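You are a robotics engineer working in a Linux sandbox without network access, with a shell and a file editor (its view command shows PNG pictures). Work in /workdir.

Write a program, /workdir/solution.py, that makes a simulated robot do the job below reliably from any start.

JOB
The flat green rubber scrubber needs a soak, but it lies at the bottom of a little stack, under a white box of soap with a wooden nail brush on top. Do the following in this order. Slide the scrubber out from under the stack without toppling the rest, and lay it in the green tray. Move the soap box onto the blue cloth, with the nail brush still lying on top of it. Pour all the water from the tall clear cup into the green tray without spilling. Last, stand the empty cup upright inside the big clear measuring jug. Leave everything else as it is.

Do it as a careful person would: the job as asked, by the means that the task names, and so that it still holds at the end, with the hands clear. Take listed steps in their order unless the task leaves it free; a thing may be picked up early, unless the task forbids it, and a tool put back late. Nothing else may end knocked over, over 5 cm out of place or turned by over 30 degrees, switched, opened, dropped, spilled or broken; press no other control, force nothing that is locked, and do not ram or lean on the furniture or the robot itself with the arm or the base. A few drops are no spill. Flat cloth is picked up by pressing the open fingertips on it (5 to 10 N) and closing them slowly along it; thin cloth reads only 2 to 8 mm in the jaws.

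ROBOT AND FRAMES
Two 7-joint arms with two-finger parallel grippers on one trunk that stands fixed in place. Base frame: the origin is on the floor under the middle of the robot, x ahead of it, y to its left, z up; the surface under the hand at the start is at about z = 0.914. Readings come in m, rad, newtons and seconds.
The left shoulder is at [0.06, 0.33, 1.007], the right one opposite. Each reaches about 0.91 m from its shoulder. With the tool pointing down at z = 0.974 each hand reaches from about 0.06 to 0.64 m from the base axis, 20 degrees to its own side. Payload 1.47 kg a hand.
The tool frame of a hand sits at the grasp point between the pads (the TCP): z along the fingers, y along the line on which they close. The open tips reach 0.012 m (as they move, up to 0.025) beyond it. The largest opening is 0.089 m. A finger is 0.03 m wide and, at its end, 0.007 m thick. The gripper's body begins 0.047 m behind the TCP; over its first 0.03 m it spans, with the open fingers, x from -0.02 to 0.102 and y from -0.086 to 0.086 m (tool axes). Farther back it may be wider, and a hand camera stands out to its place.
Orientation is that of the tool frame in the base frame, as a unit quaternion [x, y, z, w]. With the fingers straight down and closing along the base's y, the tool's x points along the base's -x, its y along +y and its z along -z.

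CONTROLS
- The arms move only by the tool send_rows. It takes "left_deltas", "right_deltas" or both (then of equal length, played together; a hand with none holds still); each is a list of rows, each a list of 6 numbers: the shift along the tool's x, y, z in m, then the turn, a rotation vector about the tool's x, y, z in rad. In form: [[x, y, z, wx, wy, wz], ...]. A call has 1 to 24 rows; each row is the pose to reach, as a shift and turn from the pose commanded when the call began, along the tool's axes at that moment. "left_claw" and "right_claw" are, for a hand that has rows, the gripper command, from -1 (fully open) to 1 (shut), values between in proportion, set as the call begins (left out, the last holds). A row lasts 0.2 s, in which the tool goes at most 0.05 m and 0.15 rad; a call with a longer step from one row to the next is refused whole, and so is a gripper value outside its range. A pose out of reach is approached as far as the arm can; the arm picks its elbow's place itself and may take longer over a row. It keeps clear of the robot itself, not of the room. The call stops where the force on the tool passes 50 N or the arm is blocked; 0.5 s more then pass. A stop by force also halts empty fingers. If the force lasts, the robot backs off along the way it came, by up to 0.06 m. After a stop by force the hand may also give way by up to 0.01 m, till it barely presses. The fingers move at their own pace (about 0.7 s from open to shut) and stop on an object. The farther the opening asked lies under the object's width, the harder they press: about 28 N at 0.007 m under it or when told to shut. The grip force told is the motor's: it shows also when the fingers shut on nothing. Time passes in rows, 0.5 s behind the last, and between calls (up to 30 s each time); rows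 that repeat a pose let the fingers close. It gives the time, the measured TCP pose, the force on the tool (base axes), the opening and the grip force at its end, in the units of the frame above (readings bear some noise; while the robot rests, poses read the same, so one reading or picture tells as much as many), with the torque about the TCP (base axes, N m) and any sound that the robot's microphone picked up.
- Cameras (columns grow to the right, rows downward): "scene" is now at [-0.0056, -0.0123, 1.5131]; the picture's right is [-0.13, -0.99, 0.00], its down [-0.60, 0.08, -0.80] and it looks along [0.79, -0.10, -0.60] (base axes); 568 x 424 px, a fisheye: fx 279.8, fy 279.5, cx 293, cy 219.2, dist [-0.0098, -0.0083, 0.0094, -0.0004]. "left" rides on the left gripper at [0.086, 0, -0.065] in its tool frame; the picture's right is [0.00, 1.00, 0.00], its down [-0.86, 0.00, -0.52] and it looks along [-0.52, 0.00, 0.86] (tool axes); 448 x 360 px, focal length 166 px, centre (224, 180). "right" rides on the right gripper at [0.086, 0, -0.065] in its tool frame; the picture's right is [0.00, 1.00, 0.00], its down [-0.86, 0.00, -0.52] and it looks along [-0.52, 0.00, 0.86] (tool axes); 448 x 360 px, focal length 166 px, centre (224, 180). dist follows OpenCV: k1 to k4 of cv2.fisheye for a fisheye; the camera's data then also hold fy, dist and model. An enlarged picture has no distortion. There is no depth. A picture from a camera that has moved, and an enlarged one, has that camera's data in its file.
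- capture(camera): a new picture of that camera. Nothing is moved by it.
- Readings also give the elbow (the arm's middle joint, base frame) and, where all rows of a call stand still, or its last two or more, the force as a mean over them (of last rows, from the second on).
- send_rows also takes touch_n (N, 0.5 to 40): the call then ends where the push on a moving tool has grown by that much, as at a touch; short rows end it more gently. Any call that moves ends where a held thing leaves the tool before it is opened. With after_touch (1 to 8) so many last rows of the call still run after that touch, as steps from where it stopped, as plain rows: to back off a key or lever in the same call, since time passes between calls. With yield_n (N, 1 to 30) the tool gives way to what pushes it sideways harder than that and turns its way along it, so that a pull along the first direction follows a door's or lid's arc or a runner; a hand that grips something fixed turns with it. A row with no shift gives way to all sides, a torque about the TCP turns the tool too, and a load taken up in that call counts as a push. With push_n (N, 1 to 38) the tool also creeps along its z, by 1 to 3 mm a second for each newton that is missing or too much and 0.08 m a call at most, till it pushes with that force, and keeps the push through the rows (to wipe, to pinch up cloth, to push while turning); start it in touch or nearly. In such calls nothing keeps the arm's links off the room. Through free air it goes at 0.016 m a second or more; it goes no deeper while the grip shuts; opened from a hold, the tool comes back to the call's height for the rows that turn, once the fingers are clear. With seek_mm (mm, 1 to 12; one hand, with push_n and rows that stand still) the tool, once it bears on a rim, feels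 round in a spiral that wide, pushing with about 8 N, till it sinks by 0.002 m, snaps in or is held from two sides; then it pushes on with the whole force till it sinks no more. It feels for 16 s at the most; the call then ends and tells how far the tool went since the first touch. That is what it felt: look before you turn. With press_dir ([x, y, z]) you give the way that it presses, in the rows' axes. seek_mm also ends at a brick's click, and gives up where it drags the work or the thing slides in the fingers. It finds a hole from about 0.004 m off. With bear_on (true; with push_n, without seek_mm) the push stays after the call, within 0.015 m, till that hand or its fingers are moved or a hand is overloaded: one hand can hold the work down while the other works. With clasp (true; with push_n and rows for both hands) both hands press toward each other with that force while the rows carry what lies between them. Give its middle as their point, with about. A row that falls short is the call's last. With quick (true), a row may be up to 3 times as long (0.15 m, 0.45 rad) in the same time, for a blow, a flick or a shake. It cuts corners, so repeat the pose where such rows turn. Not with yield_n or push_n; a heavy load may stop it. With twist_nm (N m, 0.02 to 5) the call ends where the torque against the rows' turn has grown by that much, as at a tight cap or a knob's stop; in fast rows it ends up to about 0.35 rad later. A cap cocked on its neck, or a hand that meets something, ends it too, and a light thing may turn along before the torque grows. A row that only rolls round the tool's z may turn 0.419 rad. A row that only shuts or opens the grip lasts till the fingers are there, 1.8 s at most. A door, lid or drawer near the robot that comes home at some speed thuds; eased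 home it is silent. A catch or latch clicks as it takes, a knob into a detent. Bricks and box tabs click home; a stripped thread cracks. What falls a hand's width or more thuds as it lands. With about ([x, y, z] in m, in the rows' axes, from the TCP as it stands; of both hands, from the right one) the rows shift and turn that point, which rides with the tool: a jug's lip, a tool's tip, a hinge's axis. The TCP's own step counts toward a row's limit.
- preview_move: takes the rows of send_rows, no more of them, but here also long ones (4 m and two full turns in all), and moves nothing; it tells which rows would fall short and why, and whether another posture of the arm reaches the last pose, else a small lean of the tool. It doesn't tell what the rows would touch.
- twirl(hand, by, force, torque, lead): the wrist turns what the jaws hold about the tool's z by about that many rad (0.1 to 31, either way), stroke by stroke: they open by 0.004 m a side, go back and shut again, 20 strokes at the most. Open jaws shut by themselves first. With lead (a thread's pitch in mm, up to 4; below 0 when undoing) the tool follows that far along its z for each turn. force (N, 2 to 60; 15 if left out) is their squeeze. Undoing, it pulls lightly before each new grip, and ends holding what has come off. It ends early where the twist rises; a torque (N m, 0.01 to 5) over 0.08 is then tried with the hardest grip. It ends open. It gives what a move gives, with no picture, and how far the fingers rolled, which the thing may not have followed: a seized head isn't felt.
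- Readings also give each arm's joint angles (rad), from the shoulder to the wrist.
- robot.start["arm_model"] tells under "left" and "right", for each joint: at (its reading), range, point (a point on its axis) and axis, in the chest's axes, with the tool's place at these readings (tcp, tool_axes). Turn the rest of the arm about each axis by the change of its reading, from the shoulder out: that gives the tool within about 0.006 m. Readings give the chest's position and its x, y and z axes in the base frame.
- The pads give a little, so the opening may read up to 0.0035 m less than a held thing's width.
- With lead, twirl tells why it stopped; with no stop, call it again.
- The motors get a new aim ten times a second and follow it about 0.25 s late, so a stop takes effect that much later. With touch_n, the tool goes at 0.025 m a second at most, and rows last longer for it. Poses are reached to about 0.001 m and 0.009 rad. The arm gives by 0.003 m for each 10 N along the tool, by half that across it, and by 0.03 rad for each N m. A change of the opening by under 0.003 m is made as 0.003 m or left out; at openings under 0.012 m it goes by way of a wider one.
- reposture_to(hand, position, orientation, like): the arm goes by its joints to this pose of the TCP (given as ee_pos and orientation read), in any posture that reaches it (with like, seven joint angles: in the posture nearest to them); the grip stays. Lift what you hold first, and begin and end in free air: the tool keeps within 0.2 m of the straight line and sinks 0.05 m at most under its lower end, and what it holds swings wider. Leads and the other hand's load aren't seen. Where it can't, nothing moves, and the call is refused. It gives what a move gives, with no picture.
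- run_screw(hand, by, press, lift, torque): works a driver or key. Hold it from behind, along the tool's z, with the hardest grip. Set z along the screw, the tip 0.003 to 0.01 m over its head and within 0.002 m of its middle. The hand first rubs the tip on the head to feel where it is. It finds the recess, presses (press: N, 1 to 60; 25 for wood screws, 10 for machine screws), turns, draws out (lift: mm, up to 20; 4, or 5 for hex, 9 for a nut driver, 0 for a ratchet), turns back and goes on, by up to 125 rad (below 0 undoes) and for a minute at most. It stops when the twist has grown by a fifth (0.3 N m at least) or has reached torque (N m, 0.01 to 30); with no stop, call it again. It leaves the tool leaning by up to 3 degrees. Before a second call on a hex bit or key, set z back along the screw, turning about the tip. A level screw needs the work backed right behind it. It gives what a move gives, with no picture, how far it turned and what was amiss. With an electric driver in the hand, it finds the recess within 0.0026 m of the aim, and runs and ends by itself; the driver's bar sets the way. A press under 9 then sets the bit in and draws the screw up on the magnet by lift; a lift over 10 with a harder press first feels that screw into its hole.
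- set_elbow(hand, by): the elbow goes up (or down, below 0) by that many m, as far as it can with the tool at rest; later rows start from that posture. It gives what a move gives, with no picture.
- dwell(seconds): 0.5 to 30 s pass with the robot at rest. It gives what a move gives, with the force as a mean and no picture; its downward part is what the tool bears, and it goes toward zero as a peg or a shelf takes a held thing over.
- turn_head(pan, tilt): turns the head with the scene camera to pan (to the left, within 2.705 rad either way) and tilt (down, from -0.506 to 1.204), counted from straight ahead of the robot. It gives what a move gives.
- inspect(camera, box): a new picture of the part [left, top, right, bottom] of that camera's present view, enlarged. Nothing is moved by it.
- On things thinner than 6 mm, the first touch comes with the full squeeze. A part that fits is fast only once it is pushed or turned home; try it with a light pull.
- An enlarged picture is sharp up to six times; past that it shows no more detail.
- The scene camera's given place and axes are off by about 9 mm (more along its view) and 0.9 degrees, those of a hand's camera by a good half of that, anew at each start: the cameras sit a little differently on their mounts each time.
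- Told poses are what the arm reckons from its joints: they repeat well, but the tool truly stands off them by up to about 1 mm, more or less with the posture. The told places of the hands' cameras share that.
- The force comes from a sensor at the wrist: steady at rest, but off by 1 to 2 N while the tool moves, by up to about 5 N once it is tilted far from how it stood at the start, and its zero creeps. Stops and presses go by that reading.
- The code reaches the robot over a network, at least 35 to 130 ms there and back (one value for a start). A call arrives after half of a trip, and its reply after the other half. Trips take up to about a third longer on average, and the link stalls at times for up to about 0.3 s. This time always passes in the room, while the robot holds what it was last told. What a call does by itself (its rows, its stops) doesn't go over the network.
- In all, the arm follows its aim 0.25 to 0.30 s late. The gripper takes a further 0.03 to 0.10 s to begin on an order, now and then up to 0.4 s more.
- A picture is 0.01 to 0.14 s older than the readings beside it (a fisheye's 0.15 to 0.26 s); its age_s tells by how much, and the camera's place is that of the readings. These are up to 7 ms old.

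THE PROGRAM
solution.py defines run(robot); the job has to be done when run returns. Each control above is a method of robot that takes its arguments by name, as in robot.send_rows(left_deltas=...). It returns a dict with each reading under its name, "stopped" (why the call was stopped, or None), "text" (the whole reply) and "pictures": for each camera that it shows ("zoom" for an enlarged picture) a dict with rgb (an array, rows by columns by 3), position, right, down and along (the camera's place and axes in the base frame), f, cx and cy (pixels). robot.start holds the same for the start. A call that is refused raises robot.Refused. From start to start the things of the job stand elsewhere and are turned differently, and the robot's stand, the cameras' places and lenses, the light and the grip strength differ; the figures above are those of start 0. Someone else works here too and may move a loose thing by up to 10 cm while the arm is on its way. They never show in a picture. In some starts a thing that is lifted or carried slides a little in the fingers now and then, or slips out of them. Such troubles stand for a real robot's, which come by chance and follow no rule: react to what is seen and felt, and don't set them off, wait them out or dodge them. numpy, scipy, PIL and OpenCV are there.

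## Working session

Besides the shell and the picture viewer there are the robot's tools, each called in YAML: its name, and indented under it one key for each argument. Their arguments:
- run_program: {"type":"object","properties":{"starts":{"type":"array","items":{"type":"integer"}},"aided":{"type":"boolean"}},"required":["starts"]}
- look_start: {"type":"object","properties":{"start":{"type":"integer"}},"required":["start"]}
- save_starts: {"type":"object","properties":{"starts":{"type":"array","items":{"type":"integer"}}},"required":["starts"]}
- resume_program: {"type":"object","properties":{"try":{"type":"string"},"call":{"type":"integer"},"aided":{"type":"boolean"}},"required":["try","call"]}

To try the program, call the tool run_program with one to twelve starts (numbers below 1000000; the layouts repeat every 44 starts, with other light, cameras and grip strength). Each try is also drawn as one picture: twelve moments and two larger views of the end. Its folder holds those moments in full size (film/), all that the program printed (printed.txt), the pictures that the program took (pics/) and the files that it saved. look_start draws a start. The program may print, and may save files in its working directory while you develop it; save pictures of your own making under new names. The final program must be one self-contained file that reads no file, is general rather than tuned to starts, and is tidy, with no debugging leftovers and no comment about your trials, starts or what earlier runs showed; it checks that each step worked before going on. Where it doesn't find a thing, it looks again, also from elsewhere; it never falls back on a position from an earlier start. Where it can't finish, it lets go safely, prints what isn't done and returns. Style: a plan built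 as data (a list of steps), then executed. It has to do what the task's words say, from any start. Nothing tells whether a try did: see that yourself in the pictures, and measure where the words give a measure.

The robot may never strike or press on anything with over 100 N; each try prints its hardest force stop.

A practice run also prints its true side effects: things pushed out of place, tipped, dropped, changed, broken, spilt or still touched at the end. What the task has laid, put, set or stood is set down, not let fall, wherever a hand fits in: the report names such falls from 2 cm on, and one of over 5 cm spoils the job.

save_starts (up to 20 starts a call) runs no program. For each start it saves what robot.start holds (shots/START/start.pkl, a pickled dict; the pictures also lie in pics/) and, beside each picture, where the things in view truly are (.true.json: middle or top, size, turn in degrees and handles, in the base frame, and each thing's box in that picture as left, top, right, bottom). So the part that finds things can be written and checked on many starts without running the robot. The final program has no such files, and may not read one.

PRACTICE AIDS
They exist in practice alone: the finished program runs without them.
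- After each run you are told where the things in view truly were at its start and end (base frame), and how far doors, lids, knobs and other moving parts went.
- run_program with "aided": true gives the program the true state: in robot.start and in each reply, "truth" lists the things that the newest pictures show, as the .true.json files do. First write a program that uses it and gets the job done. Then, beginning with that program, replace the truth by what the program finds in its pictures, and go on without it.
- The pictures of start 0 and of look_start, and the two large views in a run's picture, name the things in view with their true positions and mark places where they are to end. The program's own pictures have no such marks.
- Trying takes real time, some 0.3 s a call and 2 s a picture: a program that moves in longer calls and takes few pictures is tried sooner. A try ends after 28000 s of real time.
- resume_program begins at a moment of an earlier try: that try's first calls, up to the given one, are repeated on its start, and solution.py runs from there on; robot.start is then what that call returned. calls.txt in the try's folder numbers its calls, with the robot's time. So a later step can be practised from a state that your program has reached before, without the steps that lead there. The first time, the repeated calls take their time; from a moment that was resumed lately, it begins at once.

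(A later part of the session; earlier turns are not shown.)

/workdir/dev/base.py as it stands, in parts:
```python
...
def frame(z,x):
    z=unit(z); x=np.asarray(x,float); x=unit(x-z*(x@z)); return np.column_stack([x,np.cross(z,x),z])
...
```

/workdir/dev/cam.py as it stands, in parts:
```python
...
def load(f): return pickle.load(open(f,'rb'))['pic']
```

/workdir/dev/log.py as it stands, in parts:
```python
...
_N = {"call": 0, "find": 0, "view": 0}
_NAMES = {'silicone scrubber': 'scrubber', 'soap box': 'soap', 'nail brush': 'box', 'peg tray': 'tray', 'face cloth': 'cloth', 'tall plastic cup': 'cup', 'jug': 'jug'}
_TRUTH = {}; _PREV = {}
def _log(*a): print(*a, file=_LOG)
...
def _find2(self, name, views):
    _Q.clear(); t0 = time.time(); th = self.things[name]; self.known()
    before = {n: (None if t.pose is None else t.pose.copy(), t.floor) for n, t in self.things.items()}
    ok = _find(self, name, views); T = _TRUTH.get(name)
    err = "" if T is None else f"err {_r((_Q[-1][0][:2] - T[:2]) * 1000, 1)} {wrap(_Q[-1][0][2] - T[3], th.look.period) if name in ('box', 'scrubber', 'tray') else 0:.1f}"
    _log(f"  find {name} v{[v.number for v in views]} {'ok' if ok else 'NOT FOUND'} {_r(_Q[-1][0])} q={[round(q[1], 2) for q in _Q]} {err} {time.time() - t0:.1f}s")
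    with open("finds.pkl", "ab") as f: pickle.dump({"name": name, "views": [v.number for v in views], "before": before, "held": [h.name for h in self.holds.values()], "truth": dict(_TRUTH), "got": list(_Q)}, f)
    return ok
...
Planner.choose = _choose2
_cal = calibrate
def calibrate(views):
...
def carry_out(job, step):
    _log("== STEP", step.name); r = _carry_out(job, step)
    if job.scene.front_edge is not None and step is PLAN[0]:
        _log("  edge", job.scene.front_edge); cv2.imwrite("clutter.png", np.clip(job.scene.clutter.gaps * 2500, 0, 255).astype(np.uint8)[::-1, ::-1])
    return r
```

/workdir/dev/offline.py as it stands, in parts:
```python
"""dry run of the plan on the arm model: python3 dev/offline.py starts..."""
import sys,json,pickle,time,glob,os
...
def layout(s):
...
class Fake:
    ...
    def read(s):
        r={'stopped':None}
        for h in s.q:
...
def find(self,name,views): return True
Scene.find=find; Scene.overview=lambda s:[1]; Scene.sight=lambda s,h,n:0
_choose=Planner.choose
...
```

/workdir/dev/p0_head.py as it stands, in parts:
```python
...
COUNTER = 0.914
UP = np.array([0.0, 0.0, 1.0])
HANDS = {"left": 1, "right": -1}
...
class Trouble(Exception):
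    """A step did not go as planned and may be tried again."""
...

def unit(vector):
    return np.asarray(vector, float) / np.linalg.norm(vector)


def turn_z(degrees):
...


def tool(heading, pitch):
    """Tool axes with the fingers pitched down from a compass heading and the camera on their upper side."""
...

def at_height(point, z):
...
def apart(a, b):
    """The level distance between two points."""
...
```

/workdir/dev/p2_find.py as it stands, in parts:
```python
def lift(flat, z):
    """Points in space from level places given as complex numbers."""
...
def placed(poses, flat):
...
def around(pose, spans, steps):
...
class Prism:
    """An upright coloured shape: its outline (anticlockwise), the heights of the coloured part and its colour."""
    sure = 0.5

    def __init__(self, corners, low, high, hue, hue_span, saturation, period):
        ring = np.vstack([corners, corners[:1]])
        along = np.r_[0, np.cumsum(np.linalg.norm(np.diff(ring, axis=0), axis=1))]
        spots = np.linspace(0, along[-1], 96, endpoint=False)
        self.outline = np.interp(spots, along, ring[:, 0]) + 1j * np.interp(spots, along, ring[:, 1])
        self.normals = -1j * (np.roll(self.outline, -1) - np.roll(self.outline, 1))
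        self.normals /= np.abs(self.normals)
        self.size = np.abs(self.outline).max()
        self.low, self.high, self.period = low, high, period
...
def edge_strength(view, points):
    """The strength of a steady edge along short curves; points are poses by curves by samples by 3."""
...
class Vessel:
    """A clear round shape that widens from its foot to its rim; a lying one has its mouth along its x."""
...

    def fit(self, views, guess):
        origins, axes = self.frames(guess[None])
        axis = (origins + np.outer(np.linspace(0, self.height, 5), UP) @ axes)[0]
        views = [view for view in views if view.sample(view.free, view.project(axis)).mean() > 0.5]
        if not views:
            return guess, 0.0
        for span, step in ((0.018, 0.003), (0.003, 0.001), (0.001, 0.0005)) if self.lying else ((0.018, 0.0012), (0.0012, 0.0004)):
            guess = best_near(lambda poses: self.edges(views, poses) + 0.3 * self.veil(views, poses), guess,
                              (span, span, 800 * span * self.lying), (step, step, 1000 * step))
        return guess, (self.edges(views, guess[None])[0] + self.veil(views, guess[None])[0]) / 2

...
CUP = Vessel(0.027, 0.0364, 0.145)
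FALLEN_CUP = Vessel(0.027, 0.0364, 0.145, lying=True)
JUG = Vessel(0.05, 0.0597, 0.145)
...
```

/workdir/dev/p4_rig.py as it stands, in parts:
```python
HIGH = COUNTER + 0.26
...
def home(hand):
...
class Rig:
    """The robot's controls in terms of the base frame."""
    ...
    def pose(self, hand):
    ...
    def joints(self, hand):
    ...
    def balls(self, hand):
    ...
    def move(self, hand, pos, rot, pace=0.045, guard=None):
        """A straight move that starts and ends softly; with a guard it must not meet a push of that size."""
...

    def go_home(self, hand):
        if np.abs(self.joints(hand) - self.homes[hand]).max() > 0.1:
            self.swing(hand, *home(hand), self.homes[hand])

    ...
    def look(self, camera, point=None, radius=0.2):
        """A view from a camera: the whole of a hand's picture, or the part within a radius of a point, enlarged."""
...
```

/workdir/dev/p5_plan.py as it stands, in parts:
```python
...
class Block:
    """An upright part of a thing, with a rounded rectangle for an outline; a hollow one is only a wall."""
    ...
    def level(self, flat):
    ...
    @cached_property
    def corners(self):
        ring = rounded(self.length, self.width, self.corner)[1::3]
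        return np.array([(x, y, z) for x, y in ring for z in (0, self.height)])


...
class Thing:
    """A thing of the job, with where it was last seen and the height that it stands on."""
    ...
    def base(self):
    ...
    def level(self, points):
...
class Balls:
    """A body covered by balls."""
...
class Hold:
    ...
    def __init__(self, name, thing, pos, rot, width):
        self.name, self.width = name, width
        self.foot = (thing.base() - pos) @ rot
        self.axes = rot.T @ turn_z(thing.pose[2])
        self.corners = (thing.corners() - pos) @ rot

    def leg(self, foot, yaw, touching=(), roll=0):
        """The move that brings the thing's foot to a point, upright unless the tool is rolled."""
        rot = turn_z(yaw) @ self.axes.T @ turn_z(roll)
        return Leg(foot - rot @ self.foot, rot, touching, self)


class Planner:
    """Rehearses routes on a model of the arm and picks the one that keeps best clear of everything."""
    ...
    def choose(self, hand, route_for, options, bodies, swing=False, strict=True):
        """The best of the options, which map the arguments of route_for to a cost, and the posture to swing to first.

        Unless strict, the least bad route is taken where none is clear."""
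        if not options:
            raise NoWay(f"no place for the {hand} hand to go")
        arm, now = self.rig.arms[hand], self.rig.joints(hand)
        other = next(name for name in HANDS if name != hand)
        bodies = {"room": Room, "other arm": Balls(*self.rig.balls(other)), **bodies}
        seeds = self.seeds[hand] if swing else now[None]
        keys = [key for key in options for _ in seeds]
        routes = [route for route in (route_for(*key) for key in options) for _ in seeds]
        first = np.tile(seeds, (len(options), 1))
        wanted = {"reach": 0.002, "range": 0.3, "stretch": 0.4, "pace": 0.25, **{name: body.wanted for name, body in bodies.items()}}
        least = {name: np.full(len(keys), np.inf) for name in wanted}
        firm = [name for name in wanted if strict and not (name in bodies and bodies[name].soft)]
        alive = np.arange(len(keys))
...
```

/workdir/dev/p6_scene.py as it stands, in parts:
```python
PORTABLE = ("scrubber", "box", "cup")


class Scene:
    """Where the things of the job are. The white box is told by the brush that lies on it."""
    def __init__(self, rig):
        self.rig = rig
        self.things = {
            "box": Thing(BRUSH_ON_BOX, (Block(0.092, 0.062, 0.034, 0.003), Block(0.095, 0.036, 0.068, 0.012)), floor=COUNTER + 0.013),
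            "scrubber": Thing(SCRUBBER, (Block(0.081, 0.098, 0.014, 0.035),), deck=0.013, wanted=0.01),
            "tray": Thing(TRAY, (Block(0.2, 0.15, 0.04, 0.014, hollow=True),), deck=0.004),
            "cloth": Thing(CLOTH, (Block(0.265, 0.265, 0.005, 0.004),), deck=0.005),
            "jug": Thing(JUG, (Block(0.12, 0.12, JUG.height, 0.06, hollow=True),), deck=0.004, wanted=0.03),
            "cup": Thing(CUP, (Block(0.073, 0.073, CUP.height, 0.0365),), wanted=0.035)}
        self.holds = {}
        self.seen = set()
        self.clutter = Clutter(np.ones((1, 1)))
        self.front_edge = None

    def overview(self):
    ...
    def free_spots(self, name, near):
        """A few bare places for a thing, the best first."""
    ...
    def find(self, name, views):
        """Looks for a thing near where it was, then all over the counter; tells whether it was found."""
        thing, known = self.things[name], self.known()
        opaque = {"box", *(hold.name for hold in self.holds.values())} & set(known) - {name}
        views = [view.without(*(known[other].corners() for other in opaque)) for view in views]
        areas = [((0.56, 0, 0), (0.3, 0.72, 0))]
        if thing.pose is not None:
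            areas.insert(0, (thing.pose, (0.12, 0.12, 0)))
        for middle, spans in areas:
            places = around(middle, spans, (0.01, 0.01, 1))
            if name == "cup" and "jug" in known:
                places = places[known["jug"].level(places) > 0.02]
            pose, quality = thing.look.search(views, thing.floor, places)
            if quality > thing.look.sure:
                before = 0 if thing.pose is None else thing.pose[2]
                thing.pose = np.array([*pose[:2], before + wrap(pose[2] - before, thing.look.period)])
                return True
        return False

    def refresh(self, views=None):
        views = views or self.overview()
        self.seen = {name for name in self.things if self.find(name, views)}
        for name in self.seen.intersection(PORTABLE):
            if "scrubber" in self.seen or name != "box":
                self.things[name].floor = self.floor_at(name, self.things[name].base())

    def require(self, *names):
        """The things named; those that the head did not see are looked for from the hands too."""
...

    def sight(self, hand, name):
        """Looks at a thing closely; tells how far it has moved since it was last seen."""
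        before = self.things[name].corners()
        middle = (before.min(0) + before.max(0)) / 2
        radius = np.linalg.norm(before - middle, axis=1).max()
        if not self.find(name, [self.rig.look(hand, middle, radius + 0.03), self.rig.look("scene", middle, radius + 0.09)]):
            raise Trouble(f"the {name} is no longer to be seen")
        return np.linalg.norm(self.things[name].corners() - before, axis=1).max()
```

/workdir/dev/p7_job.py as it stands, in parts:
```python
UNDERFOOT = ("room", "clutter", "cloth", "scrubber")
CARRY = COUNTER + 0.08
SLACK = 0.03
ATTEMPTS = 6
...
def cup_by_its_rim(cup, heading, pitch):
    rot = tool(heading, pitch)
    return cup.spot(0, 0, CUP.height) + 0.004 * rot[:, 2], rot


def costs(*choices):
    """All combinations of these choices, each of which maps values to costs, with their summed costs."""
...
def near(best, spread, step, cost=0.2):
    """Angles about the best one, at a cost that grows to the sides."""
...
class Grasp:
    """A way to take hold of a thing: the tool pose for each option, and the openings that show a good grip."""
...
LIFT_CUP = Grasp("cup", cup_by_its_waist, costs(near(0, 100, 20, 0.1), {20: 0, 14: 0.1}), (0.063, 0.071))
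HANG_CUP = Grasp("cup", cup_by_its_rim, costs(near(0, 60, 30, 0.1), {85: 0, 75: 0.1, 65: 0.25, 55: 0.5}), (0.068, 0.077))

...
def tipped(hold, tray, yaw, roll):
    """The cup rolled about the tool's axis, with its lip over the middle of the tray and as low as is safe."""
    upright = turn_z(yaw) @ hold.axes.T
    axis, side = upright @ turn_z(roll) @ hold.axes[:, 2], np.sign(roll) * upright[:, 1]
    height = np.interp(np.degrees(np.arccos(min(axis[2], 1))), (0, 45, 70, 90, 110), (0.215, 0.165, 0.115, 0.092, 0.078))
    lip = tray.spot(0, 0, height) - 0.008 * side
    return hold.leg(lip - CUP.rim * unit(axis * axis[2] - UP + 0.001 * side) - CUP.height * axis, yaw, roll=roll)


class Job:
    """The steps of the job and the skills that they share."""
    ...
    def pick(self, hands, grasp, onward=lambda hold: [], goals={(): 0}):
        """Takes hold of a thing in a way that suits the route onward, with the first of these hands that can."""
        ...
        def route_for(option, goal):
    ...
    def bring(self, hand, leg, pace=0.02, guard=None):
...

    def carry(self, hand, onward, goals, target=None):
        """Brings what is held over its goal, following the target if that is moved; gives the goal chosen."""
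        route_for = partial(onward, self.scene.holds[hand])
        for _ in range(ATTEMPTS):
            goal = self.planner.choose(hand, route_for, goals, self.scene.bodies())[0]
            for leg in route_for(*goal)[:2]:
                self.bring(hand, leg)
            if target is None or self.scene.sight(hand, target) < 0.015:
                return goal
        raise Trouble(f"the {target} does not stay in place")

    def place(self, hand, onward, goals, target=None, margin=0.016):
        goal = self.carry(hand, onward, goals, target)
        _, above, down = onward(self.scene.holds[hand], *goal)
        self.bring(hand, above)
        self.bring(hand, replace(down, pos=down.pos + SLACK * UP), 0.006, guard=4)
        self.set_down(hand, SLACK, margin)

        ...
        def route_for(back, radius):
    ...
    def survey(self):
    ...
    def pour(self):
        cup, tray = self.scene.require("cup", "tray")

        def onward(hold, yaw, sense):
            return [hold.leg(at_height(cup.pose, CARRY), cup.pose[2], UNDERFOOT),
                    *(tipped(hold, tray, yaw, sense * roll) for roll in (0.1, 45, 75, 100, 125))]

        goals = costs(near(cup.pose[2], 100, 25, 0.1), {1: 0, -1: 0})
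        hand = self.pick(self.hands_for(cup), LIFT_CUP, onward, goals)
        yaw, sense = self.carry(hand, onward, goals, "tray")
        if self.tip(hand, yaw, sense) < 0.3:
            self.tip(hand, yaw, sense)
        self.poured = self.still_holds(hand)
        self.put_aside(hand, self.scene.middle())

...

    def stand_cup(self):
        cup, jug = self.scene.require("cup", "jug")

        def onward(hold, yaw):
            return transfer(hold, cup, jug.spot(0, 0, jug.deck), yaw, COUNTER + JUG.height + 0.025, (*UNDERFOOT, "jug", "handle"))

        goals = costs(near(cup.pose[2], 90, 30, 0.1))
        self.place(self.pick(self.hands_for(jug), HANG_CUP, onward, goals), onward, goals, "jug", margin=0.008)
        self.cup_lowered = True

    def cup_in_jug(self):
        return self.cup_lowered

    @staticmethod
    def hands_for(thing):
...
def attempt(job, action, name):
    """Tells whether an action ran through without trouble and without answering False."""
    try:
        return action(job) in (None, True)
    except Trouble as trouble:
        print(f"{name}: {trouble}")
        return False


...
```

```bash
cd /workdir; python3 - <<'E'
def edit(p,*pairs):
    s=open(p).read()
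    for a,b in pairs:
        assert a in s,(p,a)
        s=s.replace(a,b,1)
    open(p,'w').write(s)
edit('dev/p2_find.py',
('''    sure = 0.5

    def __init__(self, corners''','''    sure, origin, axes = 0.5, np.zeros(3), np.eye(3)

    def __init__(self, corners'''),
('''    def fit(self, views, guess):
        origins''','''    def rim_strength(self, views, floor, places):
        """How clearly one of the views shows the whole rim, with the vessel standing at the best of these places."""
        rims = lift(placed(places, self.rim * np.exp(2j * np.pi * np.arange(120) / 120)), floor + self.height)
        return max(np.median(edge_strength(view, rims.reshape(-1, 10, 12, 3)), 1).max() for view in views)

    def fit(self, views, guess):
        origins'''))
edit('dev/p5_plan.py',
('''    def corners(self):
        return self.base() + np.vstack''','''    def frame(self):
        """The middle of the foot, and the axes that are level and upright when the thing stands."""
        return self.spot(*self.look.origin), turn_z(self.pose[2]) @ self.look.axes

    def corners(self):
        return self.base() + np.vstack'''),
('''        self.foot = (thing.base() - pos) @ rot
        self.axes = rot.T @ turn_z(thing.pose[2])
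''','''        foot, axes = thing.frame()
        self.foot, self.axes = (foot - pos) @ rot, rot.T @ axes
'''),
('''    def leg(self, foot, yaw, touching=(), roll=0):
        """The move that brings the thing's foot to a point, upright unless the tool is rolled."""
        rot = turn_z(yaw) @ self.axes.T @ turn_z(roll)
''','''    def leg(self, foot, yaw, touching=(), tilt=np.eye(3), roll=0):
        """The move that brings the thing's foot to a point, upright unless it is tilted or the tool is rolled."""
        rot = turn_z(yaw) @ tilt @ self.axes.T @ turn_z(roll)
'''))
edit('dev/p6_scene.py',
('''PORTABLE = ("scrubber", "box", "cup")''','''PORTABLE = ("scrubber", "box", "cup")
FALLEN = ("fallen cup",)'''),
('''wanted=0.035)}''','''wanted=0.035),
            "fallen cup": Thing(FALLEN_CUP, (Block(0.073, CUP.height, 0.07, 0.004),), wanted=0.01)}'''),
('''            if name == "cup" and "jug" in known:''','''            if name.endswith("cup") and "jug" in known:'''),
('''        self.seen = {name for name in self.things if self.find(name, views)}
''','''        for name in FALLEN:
            self.things[name].pose = None
        self.seen = {name for name in self.things if name not in FALLEN and self.find(name, views)}
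'''))
s=open('dev/p6_scene.py').read()
s=s[:s.index('    def sight(')]+'''    def glance(self, hand, point, radius):
        """A view from a parked hand that is turned toward a point for the while."""
        pos, rot = home(hand)
        bearing = np.degrees(np.arctan2(point[1] - pos[1], point[0] - pos[0]))
        self.rig.move(hand, pos, turn_z(np.clip(bearing, -60, 60) if apart(point, pos) > 0.15 else 0) @ rot)
        view = self.rig.look(hand, point, radius)
        self.rig.move(hand, pos, rot)
        return view

    def sight(self, hand, name):
        """Looks at a thing closely, with the other hand's help if need be; tells how far it has moved."""
        thing = self.things[name]
        before, corners = thing.pose, thing.corners()
        middle = (corners.min(0) + corners.max(0)) / 2
        radius = np.linalg.norm(corners - middle, axis=1).max()
        views = [self.rig.look(hand, middle, radius + 0.03), self.rig.look("scene", middle, radius + 0.09)]
        other = other_than(hand)
        if not (self.find(name, views)
                or self.rig.parked(other) and self.find(name, [*views, self.glance(other, middle, radius + 0.09)])):
            raise Trouble(f"the {name} is no longer to be seen")
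        return apart(thing.pose, before) + 0.025 * np.radians(abs(thing.pose[2] - before[2]))

    def search_fallen(self, name):
        """Looks for a thing that may have fallen over near where it was last; tells whether it was found."""
        fallen = self.things[f"fallen {name}"]
        fallen.pose, self.things[name].pose = self.things[name].pose, None
        if not self.find(f"fallen {name}", self.overview()):
            fallen.pose = None
        return fallen.pose is not None
'''
open('dev/p6_scene.py','w').write(s)
edit('dev/p0_head.py',('''def unit(''','''def other_than(hand):
    return next(name for name in HANDS if name != hand)


def unit('''))
edit('dev/p5_plan.py',('''        other = next(name for name in HANDS if name != hand)
        bodies = {"room": Room, "other arm": Balls(*self.rig.balls(other)), **bodies}''','''        bodies = {"room": Room, "other arm": Balls(*self.rig.balls(other_than(hand))), **bodies}'''))
edit('dev/p4_rig.py',('''    def go_home(self, hand):
        if np.abs(self.joints(hand) - self.homes[hand]).max() > 0.1:
''','''    def parked(self, hand):
        return np.linalg.norm(self.pose(hand)[0] - home(hand)[0]) < 0.01

    def go_home(self, hand):
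        if not self.parked(hand) or np.abs(self.joints(hand) - self.homes[hand]).max() > 0.1:
'''))
edit('dev/p7_job.py',
('SLACK = 0.03','SLACK = 0.04'),
('''    return cup.spot(0, 0, CUP.height) + 0.004 * rot[:, 2], rot
''','''    return cup.spot(0, 0, CUP.height) + 0.02 * rot[:, 2], rot


def fallen_cup_by_its_waist(cup, pitch, roll):
    """Pitch and roll are those that the tool will have once the cup stands again."""
    foot, axes = cup.frame()
    rot = axes @ tool(0, pitch) @ turn_z(roll)
    return foot + 0.085 * axes[:, 2] - 0.008 * rot[:, 2], rot
'''),
('''{85: 0, 75: 0.1, 65: 0.25, 55: 0.5}), (0.068, 0.077))''','''{85: 0, 75: 0.15, 65: 0.4}), (0.068, 0.077))
LIFT_FALLEN_CUP = Grasp("fallen cup", fallen_cup_by_its_waist, {(20, 0): 0, (8, 0): 0.1, (35, 0): 0.1, (36, 180): 0.3}, (0.062, 0.072))'''),
('(0.215, 0.165, 0.115, 0.092, 0.078)','(0.235, 0.18, 0.122, 0.094, 0.08)'),
('''            for leg in route_for(*goal)[:2]:
                self.bring(hand, leg)
            if target is None or self.scene.sight(hand, target) < 0.015:''','''            for leg in route_for(*goal)[:legs]:
                self.bring(hand, leg)
            if target is None or self.scene.sight(hand, target) < 0.012:'''),
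('def carry(self, hand, onward, goals, target=None):','def carry(self, hand, onward, goals, target=None, legs=-1):'),
('''        _, above, down = onward(''','''        *_, above, down = onward('''),
('''self.carry(hand, onward, goals, "tray")
        if self.tip''','''self.carry(hand, onward, goals, "tray", legs=2)
        if self.tip'''),
('''    def stand_cup(self):
        cup, jug''','''    def right_cup(self):
        """Lifts the fallen cup, turns it upright over a bare place and stands it there."""
        cup = self.scene.things["fallen cup"]
        spots = self.scene.free_spots("fallen cup", self.scene.middle())

        def onward(hold, index, turn):
            spot, yaw = spots[index], cup.pose[2] + turn
            raised = cup.frame()[0] + CARRY * UP - COUNTER * UP
            return [hold.leg(raised, cup.pose[2], UNDERFOOT, FALLEN_CUP.axes),
                    hold.leg(at_height(spot, HIGH - 0.08) - turn_z(yaw) @ [0.085, 0, 0], yaw, tilt=FALLEN_CUP.axes),
                    hold.leg(at_height(spot, CARRY), yaw), hold.leg(spot, yaw, UNDERFOOT)]

        goals = costs({index: 0.1 * index for index in range(len(spots))}, near(0, 175, 35, 0.1))
        hand = self.pick(self.hands_for(cup), LIFT_FALLEN_CUP, onward, goals)
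        self.scene.holds[hand].name, self.scene.things["fallen cup"] = "cup", replace(cup, pose=None)
        self.place(hand, onward, goals)

    def stand_cup(self):
        if "cup" not in self.scene.seen and self.scene.search_fallen("cup"):
            return self.right_cup()
        cup, jug'''),
('COUNTER + JUG.height + 0.025,','COUNTER + JUG.height + SLACK + 0.005,'),
('''        return self.cup_lowered
''','''        """The cup stands nowhere else, and it was felt to reach the jug's floor or its rim shows inside the jug."""
        jug, = self.scene.require("jug")
        views = [self.rig.look(camera, jug.spot(0, 0, JUG.height), 0.09) for camera in ("scene", self.hands_for(jug)[0])]
        rim = CUP.rim_strength(views, jug.floor + jug.deck, around(jug.pose, (0.02, 0.02, 0), (0.001, 0.001, 1)))
        return "cup" not in self.scene.seen and (self.cup_lowered or rim > 0.9)
'''),
('''        return action(job) in (None, True)''','''        return action(job) in (None, True)'''))
edit('dev/log.py',("'jug': 'jug'}","'jug': 'jug'}"),("T = _TRUTH.get(name)","T = _TRUTH.get(name.replace('fallen ', ''))"),
('_cal = calibrate','''_rim = Vessel.rim_strength
def _rim2(self, views, *a):
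    _log("  rim", [(v.number, round(float(_rim(self, [v], *a)), 2)) for v in views]); return _rim(self, views, *a)
Vessel.rim_strength = _rim2
_cal = calibrate'''))
edit('dev/offline.py',("Scene.find=find;","Job.cup_in_jug=lambda s:s.cup_lowered; Rig.look=lambda *a:None; Scene.find=find;"))
E
sed -i 's/PLAN\[0\]:$/PLAN[0]:/' dev/log.py
cat > dev/t9.py <<'E'
"""feasibility of righting a fallen cup"""
import os; os.environ['V']='0'
exec(open('/workdir/dev/offline.py').read().split("if __name__")[0])
Planner.choose=_choose
rng=np.random.default_rng(int(sys.argv[1]))
for s in map(int,sys.argv[2:]):
    CUR=layout(s); EDGE=CUR[0]['box'][0]-0.2; out=[]
    for k in range(8):
        job=Job(Fake(pickle.load(open(f'/workdir/shots/{s}/start.pkl','rb')))); job.survey(); T=job.scene.things
        T['box'].pose=T['cloth'].pose.copy(); T['box'].floor=COUNTER; T['scrubber'].pose=T['tray'].pose.copy(); T['cup'].pose=None
        c=T['fallen cup']
        while True:
            t=rng.uniform(0,0.8); c.pose=np.r_[job.scene.middle()*(1-t)+T['jug'].pose[:2]*t+rng.normal(0,0.07,2),rng.uniform(-180,180)]
            if min(b.level(c.corners()).min() for n,b in job.scene.bodies().items() if n in('jug','tray','clutter'))>0.002 and T['jug'].level(c.base())>0.03 and c.corners()[:,0].min()>EDGE-0.02: break
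        p=c.pose.copy(); t=time.time()
        try: job.right_cup(); r='ok'
        except Trouble as e:
            least,keys,index=job.planner.last[:3]; r=f'FAIL{np.round(p,2).tolist()} jug{T["jug"].level(c.base()):.2f} {"held" if job.scene.holds else ""}'
        out.append(f'{r} {time.time()-t:.0f}s')
    print(s,out)
E
(python3 dev/t9.py 1 0 4 16 > tmp/o1.txt 2>&1 & python3 dev/t9.py 2 13 18 9 > tmp/o2.txt 2>&1; wait); cat tmp/o1.txt tmp/o2.txt | tail -20 | cut -c1-400
```

```text
0 ['ok 11s', 'ok 11s', 'ok 10s', 'ok 9s', 'ok 6s', 'ok 6s', 'ok 4s', 'ok 10s']
4 ['ok 5s', 'ok 9s', 'ok 7s', 'ok 6s', 'ok 6s', 'ok 5s', 'ok 4s', 'ok 7s']
16 ['ok 7s', 'ok 4s', 'ok 7s', 'ok 5s', 'ok 4s', 'ok 6s', 'ok 7s', 'ok 3s']
13 ['ok 11s', 'ok 9s', 'ok 10s', 'ok 9s', 'ok 7s', 'FAIL[0.47, -0.24, -33.64] jug0.08  5s', 'ok 11s', 'ok 8s']
18 ['ok 8s', 'FAIL[0.56, -0.21, 167.31] jug0.04  4s', 'ok 8s', 'FAIL[0.51, -0.23, -140.27] jug0.03  4s', 'FAIL[0.52, -0.19, 8.45] jug0.07  5s', 'ok 5s', 'ok 4s', 'ok 4s']
9 ['ok 6s', 'ok 7s', 'ok 7s', 'ok 6s', 'ok 5s', 'ok 4s', 'ok 6s', 'ok 7s']
```

```bash
cd /workdir; ls; ls dev; cat dev/build.sh; cat dev/off.sh; wc -l dev/p*.py; cat dev/p0_head.py dev/p1_camera.py
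```

```text
__pycache__
dev
pics
runs
shots
solution.py
start0
tmp
arm.py
base.py
build.sh
c1.py
c2.py
c3.py
c4.py
c5.py
c6.py
c7.py
c8.py
c9.py
cam.py
data.py
e1.py
fake.py
holds.py
kin.py
lg.sh
log.py
mont.py
off.sh
offline.py
old_fit_box.txt
old_handle.txt
p0_head.py
p1_camera.py
p2_find.py
p3_arm.py
p4_rig.py
p5_plan.py
p6_scene.py
p7_job.py
r1.py
replay.py
summ.py
t1.py
t2.py
t3.py
t4.py
t5.py
t6.py
t7.py
t8.py
t9.py
vv.py
x1.py
x2.py
x3.py
x4.py
x5.py
x6.py
x7.py
#!/bin/bash
# usage: build.sh [extra parts]
cd /workdir/dev
: > ../solution.py
first=1
for p in p0_head p1_camera p2_find p3_arm p4_rig p5_plan p6_scene p7_job "$@"; do
  [ $first = 1 ] || printf '\n\n' >> ../solution.py
  first=0
  python3 -c "import sys;sys.stdout.write(open('$p.py').read().strip('\n')+'\n')" >> ../solution.py
done
python3 -m py_compile ../solution.py && wc -l ../solution.py
#!/bin/bash
cd /workdir; (python3 dev/offline.py 0 1 2 3 4 8 > tmp/o1.txt 2>&1 &  python3 dev/offline.py 9 13 14 16 17 18 > tmp/o2.txt 2>&1; wait)
cat tmp/o1.txt tmp/o2.txt | grep -E "==|FAIL|Not done|Trace|Error|$1" | sed -E "s/^(== start [0-9]+).*('box': [^]]*\]).*/\1 \2/; s/Job.pick.<locals>.route_for//; s/(FAIL.* leg [0-9]).*/\1/" | cut -c1-${2:-130} | uniq
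   59 dev/p0_head.py
  192 dev/p1_camera.py
  221 dev/p2_find.py
  124 dev/p3_arm.py
  160 dev/p4_rig.py
  189 dev/p5_plan.py
  150 dev/p6_scene.py
  422 dev/p7_job.py
 1517 total
"""Soak the scrubber: slide it out of the stack into the tray, move the soap box onto the cloth,
pour the cup into the tray and stand the cup in the jug."""
import copy
import itertools
from dataclasses import dataclass, replace
from functools import cached_property, partial
from typing import Callable

import cv2
import numpy as np
from scipy.spatial.distance import cdist
from scipy.spatial.transform import Rotation as Rot

COUNTER = 0.914
UP = np.array([0.0, 0.0, 1.0])
HANDS = {"left": 1, "right": -1}
WIDEST = 0.089


class Trouble(Exception):
    """A step did not go as planned and may be tried again."""


class NoWay(Trouble):
    """No route was found, and nothing has moved."""


def other_than(hand):
    return next(name for name in HANDS if name != hand)


def unit(vector):
    return np.asarray(vector, float) / np.linalg.norm(vector)


def turn_z(degrees):
    c, s = np.cos(np.radians(degrees)), np.sin(np.radians(degrees))
    return np.array([[c, -s, 0], [s, c, 0], [0, 0, 1.0]])


def tool(heading, pitch):
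    """Tool axes with the fingers pitched down from a compass heading and the camera on their upper side."""
    c, s = np.cos(np.radians(pitch)), np.sin(np.radians(pitch))
    return turn_z(heading) @ np.array([[s, 0, c], [0, -1, 0], [c, 0, -s]])


def at_height(point, z):
    return np.array([point[0], point[1], z])


def apart(a, b):
    """The level distance between two points."""
    return float(np.hypot(a[0] - b[0], a[1] - b[1]))


def wrap(degrees, period=360):
    return (degrees + period / 2) % period - period / 2


class View:
    """A pinhole picture with its camera; mount is a correction of the camera's turn and place."""

    def __init__(self, camera, picture, mount=np.zeros(6)):
        self.camera = camera
        self.picture = picture
        self.rgb = np.asarray(picture["rgb"], np.float32)
        self.height, self.width = self.rgb.shape[:2]
        self.centre = np.array([picture["cx"], picture["cy"]]) - 0.5
        self.focal = picture["f"]
        self.free = np.ones((self.height, self.width), np.float32)
        self.maps = {}
        self.correct(mount)

    def correct(self, mount):
        told = np.array([self.picture[axis] for axis in ("right", "down", "along")], float)
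        self.axes = Rot.from_rotvec(mount[:3]).as_matrix() @ told
        self.eye = np.array(self.picture["position"]) + mount[3:] @ told

    def depth(self, points):
        return (np.asarray(points) - self.eye) @ self.axes[2]

    def project(self, points):
        local = (np.asarray(points) - self.eye) @ self.axes.T
        return self.centre + self.focal * local[..., :2] / np.maximum(local[..., 2:], 1e-3)

    def rays(self, pixels):
        return (np.asarray(pixels) - self.centre) / self.focal @ self.axes[:2] + self.axes[2]

    def ground(self, pixels, z=COUNTER):
        """Where the rays through these pixels meet the height z."""
        rays = self.rays(pixels)
        return self.eye + rays * ((z - self.eye[2]) / np.minimum(rays[..., 2:], -1e-3))

    def sample(self, image, pixels):
        """The image at these pixels (an array of rows by columns by 2); zero outside it."""
        pixels = np.clip(pixels, -1e4, 1e4).astype(np.float32)
        return cv2.remap(image, pixels[..., 0], pixels[..., 1], cv2.INTER_LINEAR)

    def hide(self, middles, radii):
        """Marks what lies behind these balls as not seen."""
        rays = self.rays(np.dstack(np.meshgrid(np.arange(1.5, self.width, 4), np.arange(1.5, self.height, 4))))
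        offsets = middles - self.eye
        tangents = np.sum(offsets ** 2, 1) - radii ** 2
        ahead = rays @ offsets[tangents > 0].T / np.linalg.norm(rays, axis=2, keepdims=True)
        clear = cv2.erode((ahead < np.sqrt(tangents[tangents > 0])).all(2).astype(np.float32), np.ones((3, 3)))
        self.free *= cv2.resize(clear, (self.width, self.height), interpolation=cv2.INTER_NEAREST)

    def without(self, *solids):
        """The same view, but blind where these convex solids (given by their corners) stand in the way."""
        other = copy.copy(self)
        other.maps, other.free = {"chroma": self.chroma()}, self.free.copy()
        for corners in solids:
            if self.depth(corners).min() > 0.01:
                cv2.fillConvexPoly(other.free, cv2.convexHull(self.project(corners).round().astype(np.int32)), 0)
        return other

    def chroma(self):
        """Colour as a complex number, red and blue against green, with the counter's grey at zero."""
        if "chroma" not in self.maps:
            shade = np.log(blur(self.rgb, 0.8) + 6)
            colour, grey = shade[..., 0] - shade[..., 1] + 1j * (shade[..., 2] - shade[..., 1]), 0
            for reach in (0.2, 0.1):
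                near = colour[(np.abs(colour - grey) < reach) & (shade[..., 1] > 4.3)]
                if len(near) > 500:
                    grey = complex(np.median(near.real), np.median(near.imag))
            self.maps["chroma"] = colour - grey
        return self.maps["chroma"]

    def coloured(self, hue, hue_span, saturation):
        """How fully each pixel has this colour, from 0 to 1."""
        if hue not in self.maps:
            colour = self.chroma() * np.exp(-1j * np.radians(hue))
            stray = np.abs(colour.imag) / (0.02 + np.abs(colour.real) * np.tan(np.radians(hue_span)))
            self.maps[hue] = (np.clip(colour.real / saturation, 0, 1) * np.clip(3 - 2.5 * stray, 0, 1)).astype(np.float32)
        return self.maps[hue]

    def speckle(self):
        """The local contrast, that of the bare counter, and the pixels that are grey enough to be the counter."""
        if "speckle" not in self.maps:
            grey = self.rgb.mean(2)
            plain = (np.abs(blur(self.chroma().real, 1.5) + 1j * blur(self.chroma().imag, 1.5)) < 0.09) & (blur(grey, 2) > 60)
            plain = cv2.erode(plain.astype(np.float32), np.ones((5, 5))) * self.free
            contrast = blur(np.abs(blur(grey, 0.8) - blur(grey, 2.0)), 2.5) + 0.2
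            self.maps["speckle"] = contrast, np.percentile(contrast[plain > 0], 60) if plain.any() else 1.0, plain
        return self.maps["speckle"]

    def veil(self):
        """Two layers: how much of the speckle is lost (0 to 1) where that can be told, and where it can."""
        if "veil" not in self.maps:
            contrast, usual, plain = self.speckle()
            self.maps["veil"] = np.dstack([np.clip(np.log(usual / contrast) / 0.8, 0, 1) * plain, plain]).astype(np.float32)
        return self.maps["veil"]

    def slopes(self):
        """The brightness gradient, scaled by the local contrast so that faint and strong edges count alike."""
        if "slopes" not in self.maps:
            grey = blur(self.rgb.mean(2), 1.0)
            slopes = np.dstack([np.gradient(grey, axis=1), np.gradient(grey, axis=0)])
            size = blur(np.linalg.norm(slopes, axis=2), 3) + 0.3
            self.maps["slopes"] = (slopes * (self.free / size)[..., None]).astype(np.float32)
        return self.maps["slopes"]


def blur(image, sigma):
    return cv2.GaussianBlur(image, (0, 0), sigma)


def grid(x_range, y_range, step, z=COUNTER):
    x, y = np.meshgrid(np.arange(*x_range, step), np.arange(*y_range, step), indexing="ij")
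    return np.dstack([x, y, np.full_like(x, z)])


def counter_grain(view, plan, step):
    """The speckle of the bare counter as seen from straight above, and where the view shows it."""
    pixels = view.project(plan)
    coarseness = max(0.3, 0.4 * step * view.focal / view.depth(view.ground([view.width / 2, view.height / 2])))
    rgb = view.sample(blur(view.rgb, coarseness), pixels)
    grey = rgb.mean(2)
    tint = blur(rgb, 1.5) / (np.median(view.rgb.reshape(-1, 3), 0) + 1)
    bare = (view.sample(view.free, pixels) > 0.99) & (blur(grey, 2) > 45) & (np.ptp(tint, axis=2) < 0.15 * tint.mean(2))
    shade = np.log(grey + 10)
    return blur(shade, 0.7) - blur(shade, 4), bare


def speckle_matches(views, reach):
    """Pixels at which two views show the same patch of the counter, looked for within this reach."""
    step, half = 0.0015, 16
    plan = grid((0.26, 0.8), (-0.75, 0.75), step)
    grains = [counter_grain(view, plan, step) for view in views]
    margin = int(reach / step)
    rim = half + margin
    matches = []
    for (a, (grain_a, bare_a)), (b, (grain_b, bare_b)) in itertools.combinations(zip(views, grains), 2):
        if np.allclose(a.eye, b.eye, atol=0.01):
            continue
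        common = cv2.blur((bare_a & bare_b).astype(np.float32), (2 * half + 1,) * 2) > 0.98
        first, second = [], []
        for i, j in np.argwhere(common[rim:-rim:half, rim:-rim:half]) * half + rim:
            score = cv2.matchTemplate(grain_b[i - rim:i + rim + 1, j - rim:j + rim + 1],
                                      grain_a[i - half:i + half + 1, j - half:j + half + 1], cv2.TM_CCOEFF_NORMED)
            u, v = np.unravel_index(score.argmax(), score.shape)
            if score[u, v] > 0.55 and 0 < min(u, v) and max(u, v) < 2 * margin:
                shift = [u - margin + vertex(*score[u - 1:u + 2, v]), v - margin + vertex(*score[u, v - 1:v + 2]), 0]
                first.append(plan[i, j])
                second.append(plan[i, j] + step * np.array(shift))
        if len(first) >= 4:
            matches.append((a, b, a.project(first), b.project(second)))
    return matches


def vertex(before, peak, after):
    return 0.5 * (before - after) / min(before - 2 * peak + after, -1e-9)


def ground_slope(view, pixels):
    """Where these pixels lie on the counter, and how that changes with the view's correction."""
    points = view.ground(pixels)
    rays = points - view.eye
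    moves = np.concatenate([np.cross(rays[:, None], view.axes), np.broadcast_to(view.axes, (len(rays), 3, 3))], 1)
    moves = moves - rays[:, None] * moves[..., 2:] / rays[:, None, 2:]
    return points[:, :2].ravel(), moves[..., :2].transpose(0, 2, 1).reshape(-1, 6)


def calibrate(views):
    """The camera corrections that make all views agree on the counter's speckle, and the misfit that is left.

    Each view from a hand gets a small correction of its own as well, for the play of the arm."""
    cameras = sorted({view.camera for view in views})
    spread = np.array([[0.01] * 3 + [0.007] * 3] * len(cameras)
                      + [[1e-4] * 6 if view.camera == "scene" else [0.0015] * 3 + [0.0005] * 3 for view in views])
    blocks = {view: [cameras.index(view.camera), len(cameras) + i] for i, view in enumerate(views)}
    guess, gaps = np.zeros_like(spread), []
    for reach, scales in ((0.035, np.geomspace(0.02, 0.001, 8)), (0.006, np.geomspace(0.001, 0.0003, 5))):
        matches = speckle_matches(views, reach)
        for scale in scales:
            normal, pull, gaps = np.diag(spread.ravel() ** -2), guess.ravel() / spread.ravel() ** 2, []
            for a, b, in_a, in_b in matches:
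                (at_a, slope_a), (at_b, slope_b) = ground_slope(a, in_a), ground_slope(b, in_b)
                slope = np.zeros((len(at_a), len(guess), 6))
                slope[:, blocks[a]] += slope_a[:, None]
                slope[:, blocks[b]] -= slope_b[:, None]
                slope, gap = slope.reshape(len(at_a), -1), at_a - at_b
                weighted = slope.T / (4 * (scale ** 2 + gap ** 2))
                normal, pull = normal + weighted @ slope, pull + weighted @ gap
                gaps.extend(np.abs(gap))
            guess -= np.linalg.solve(normal, pull).reshape(guess.shape)
            for view in views:
                view.correct(guess[blocks[view]].sum(0))
    return dict(zip(cameras, guess)), np.median(gaps) if len(gaps) > 200 else np.inf
```

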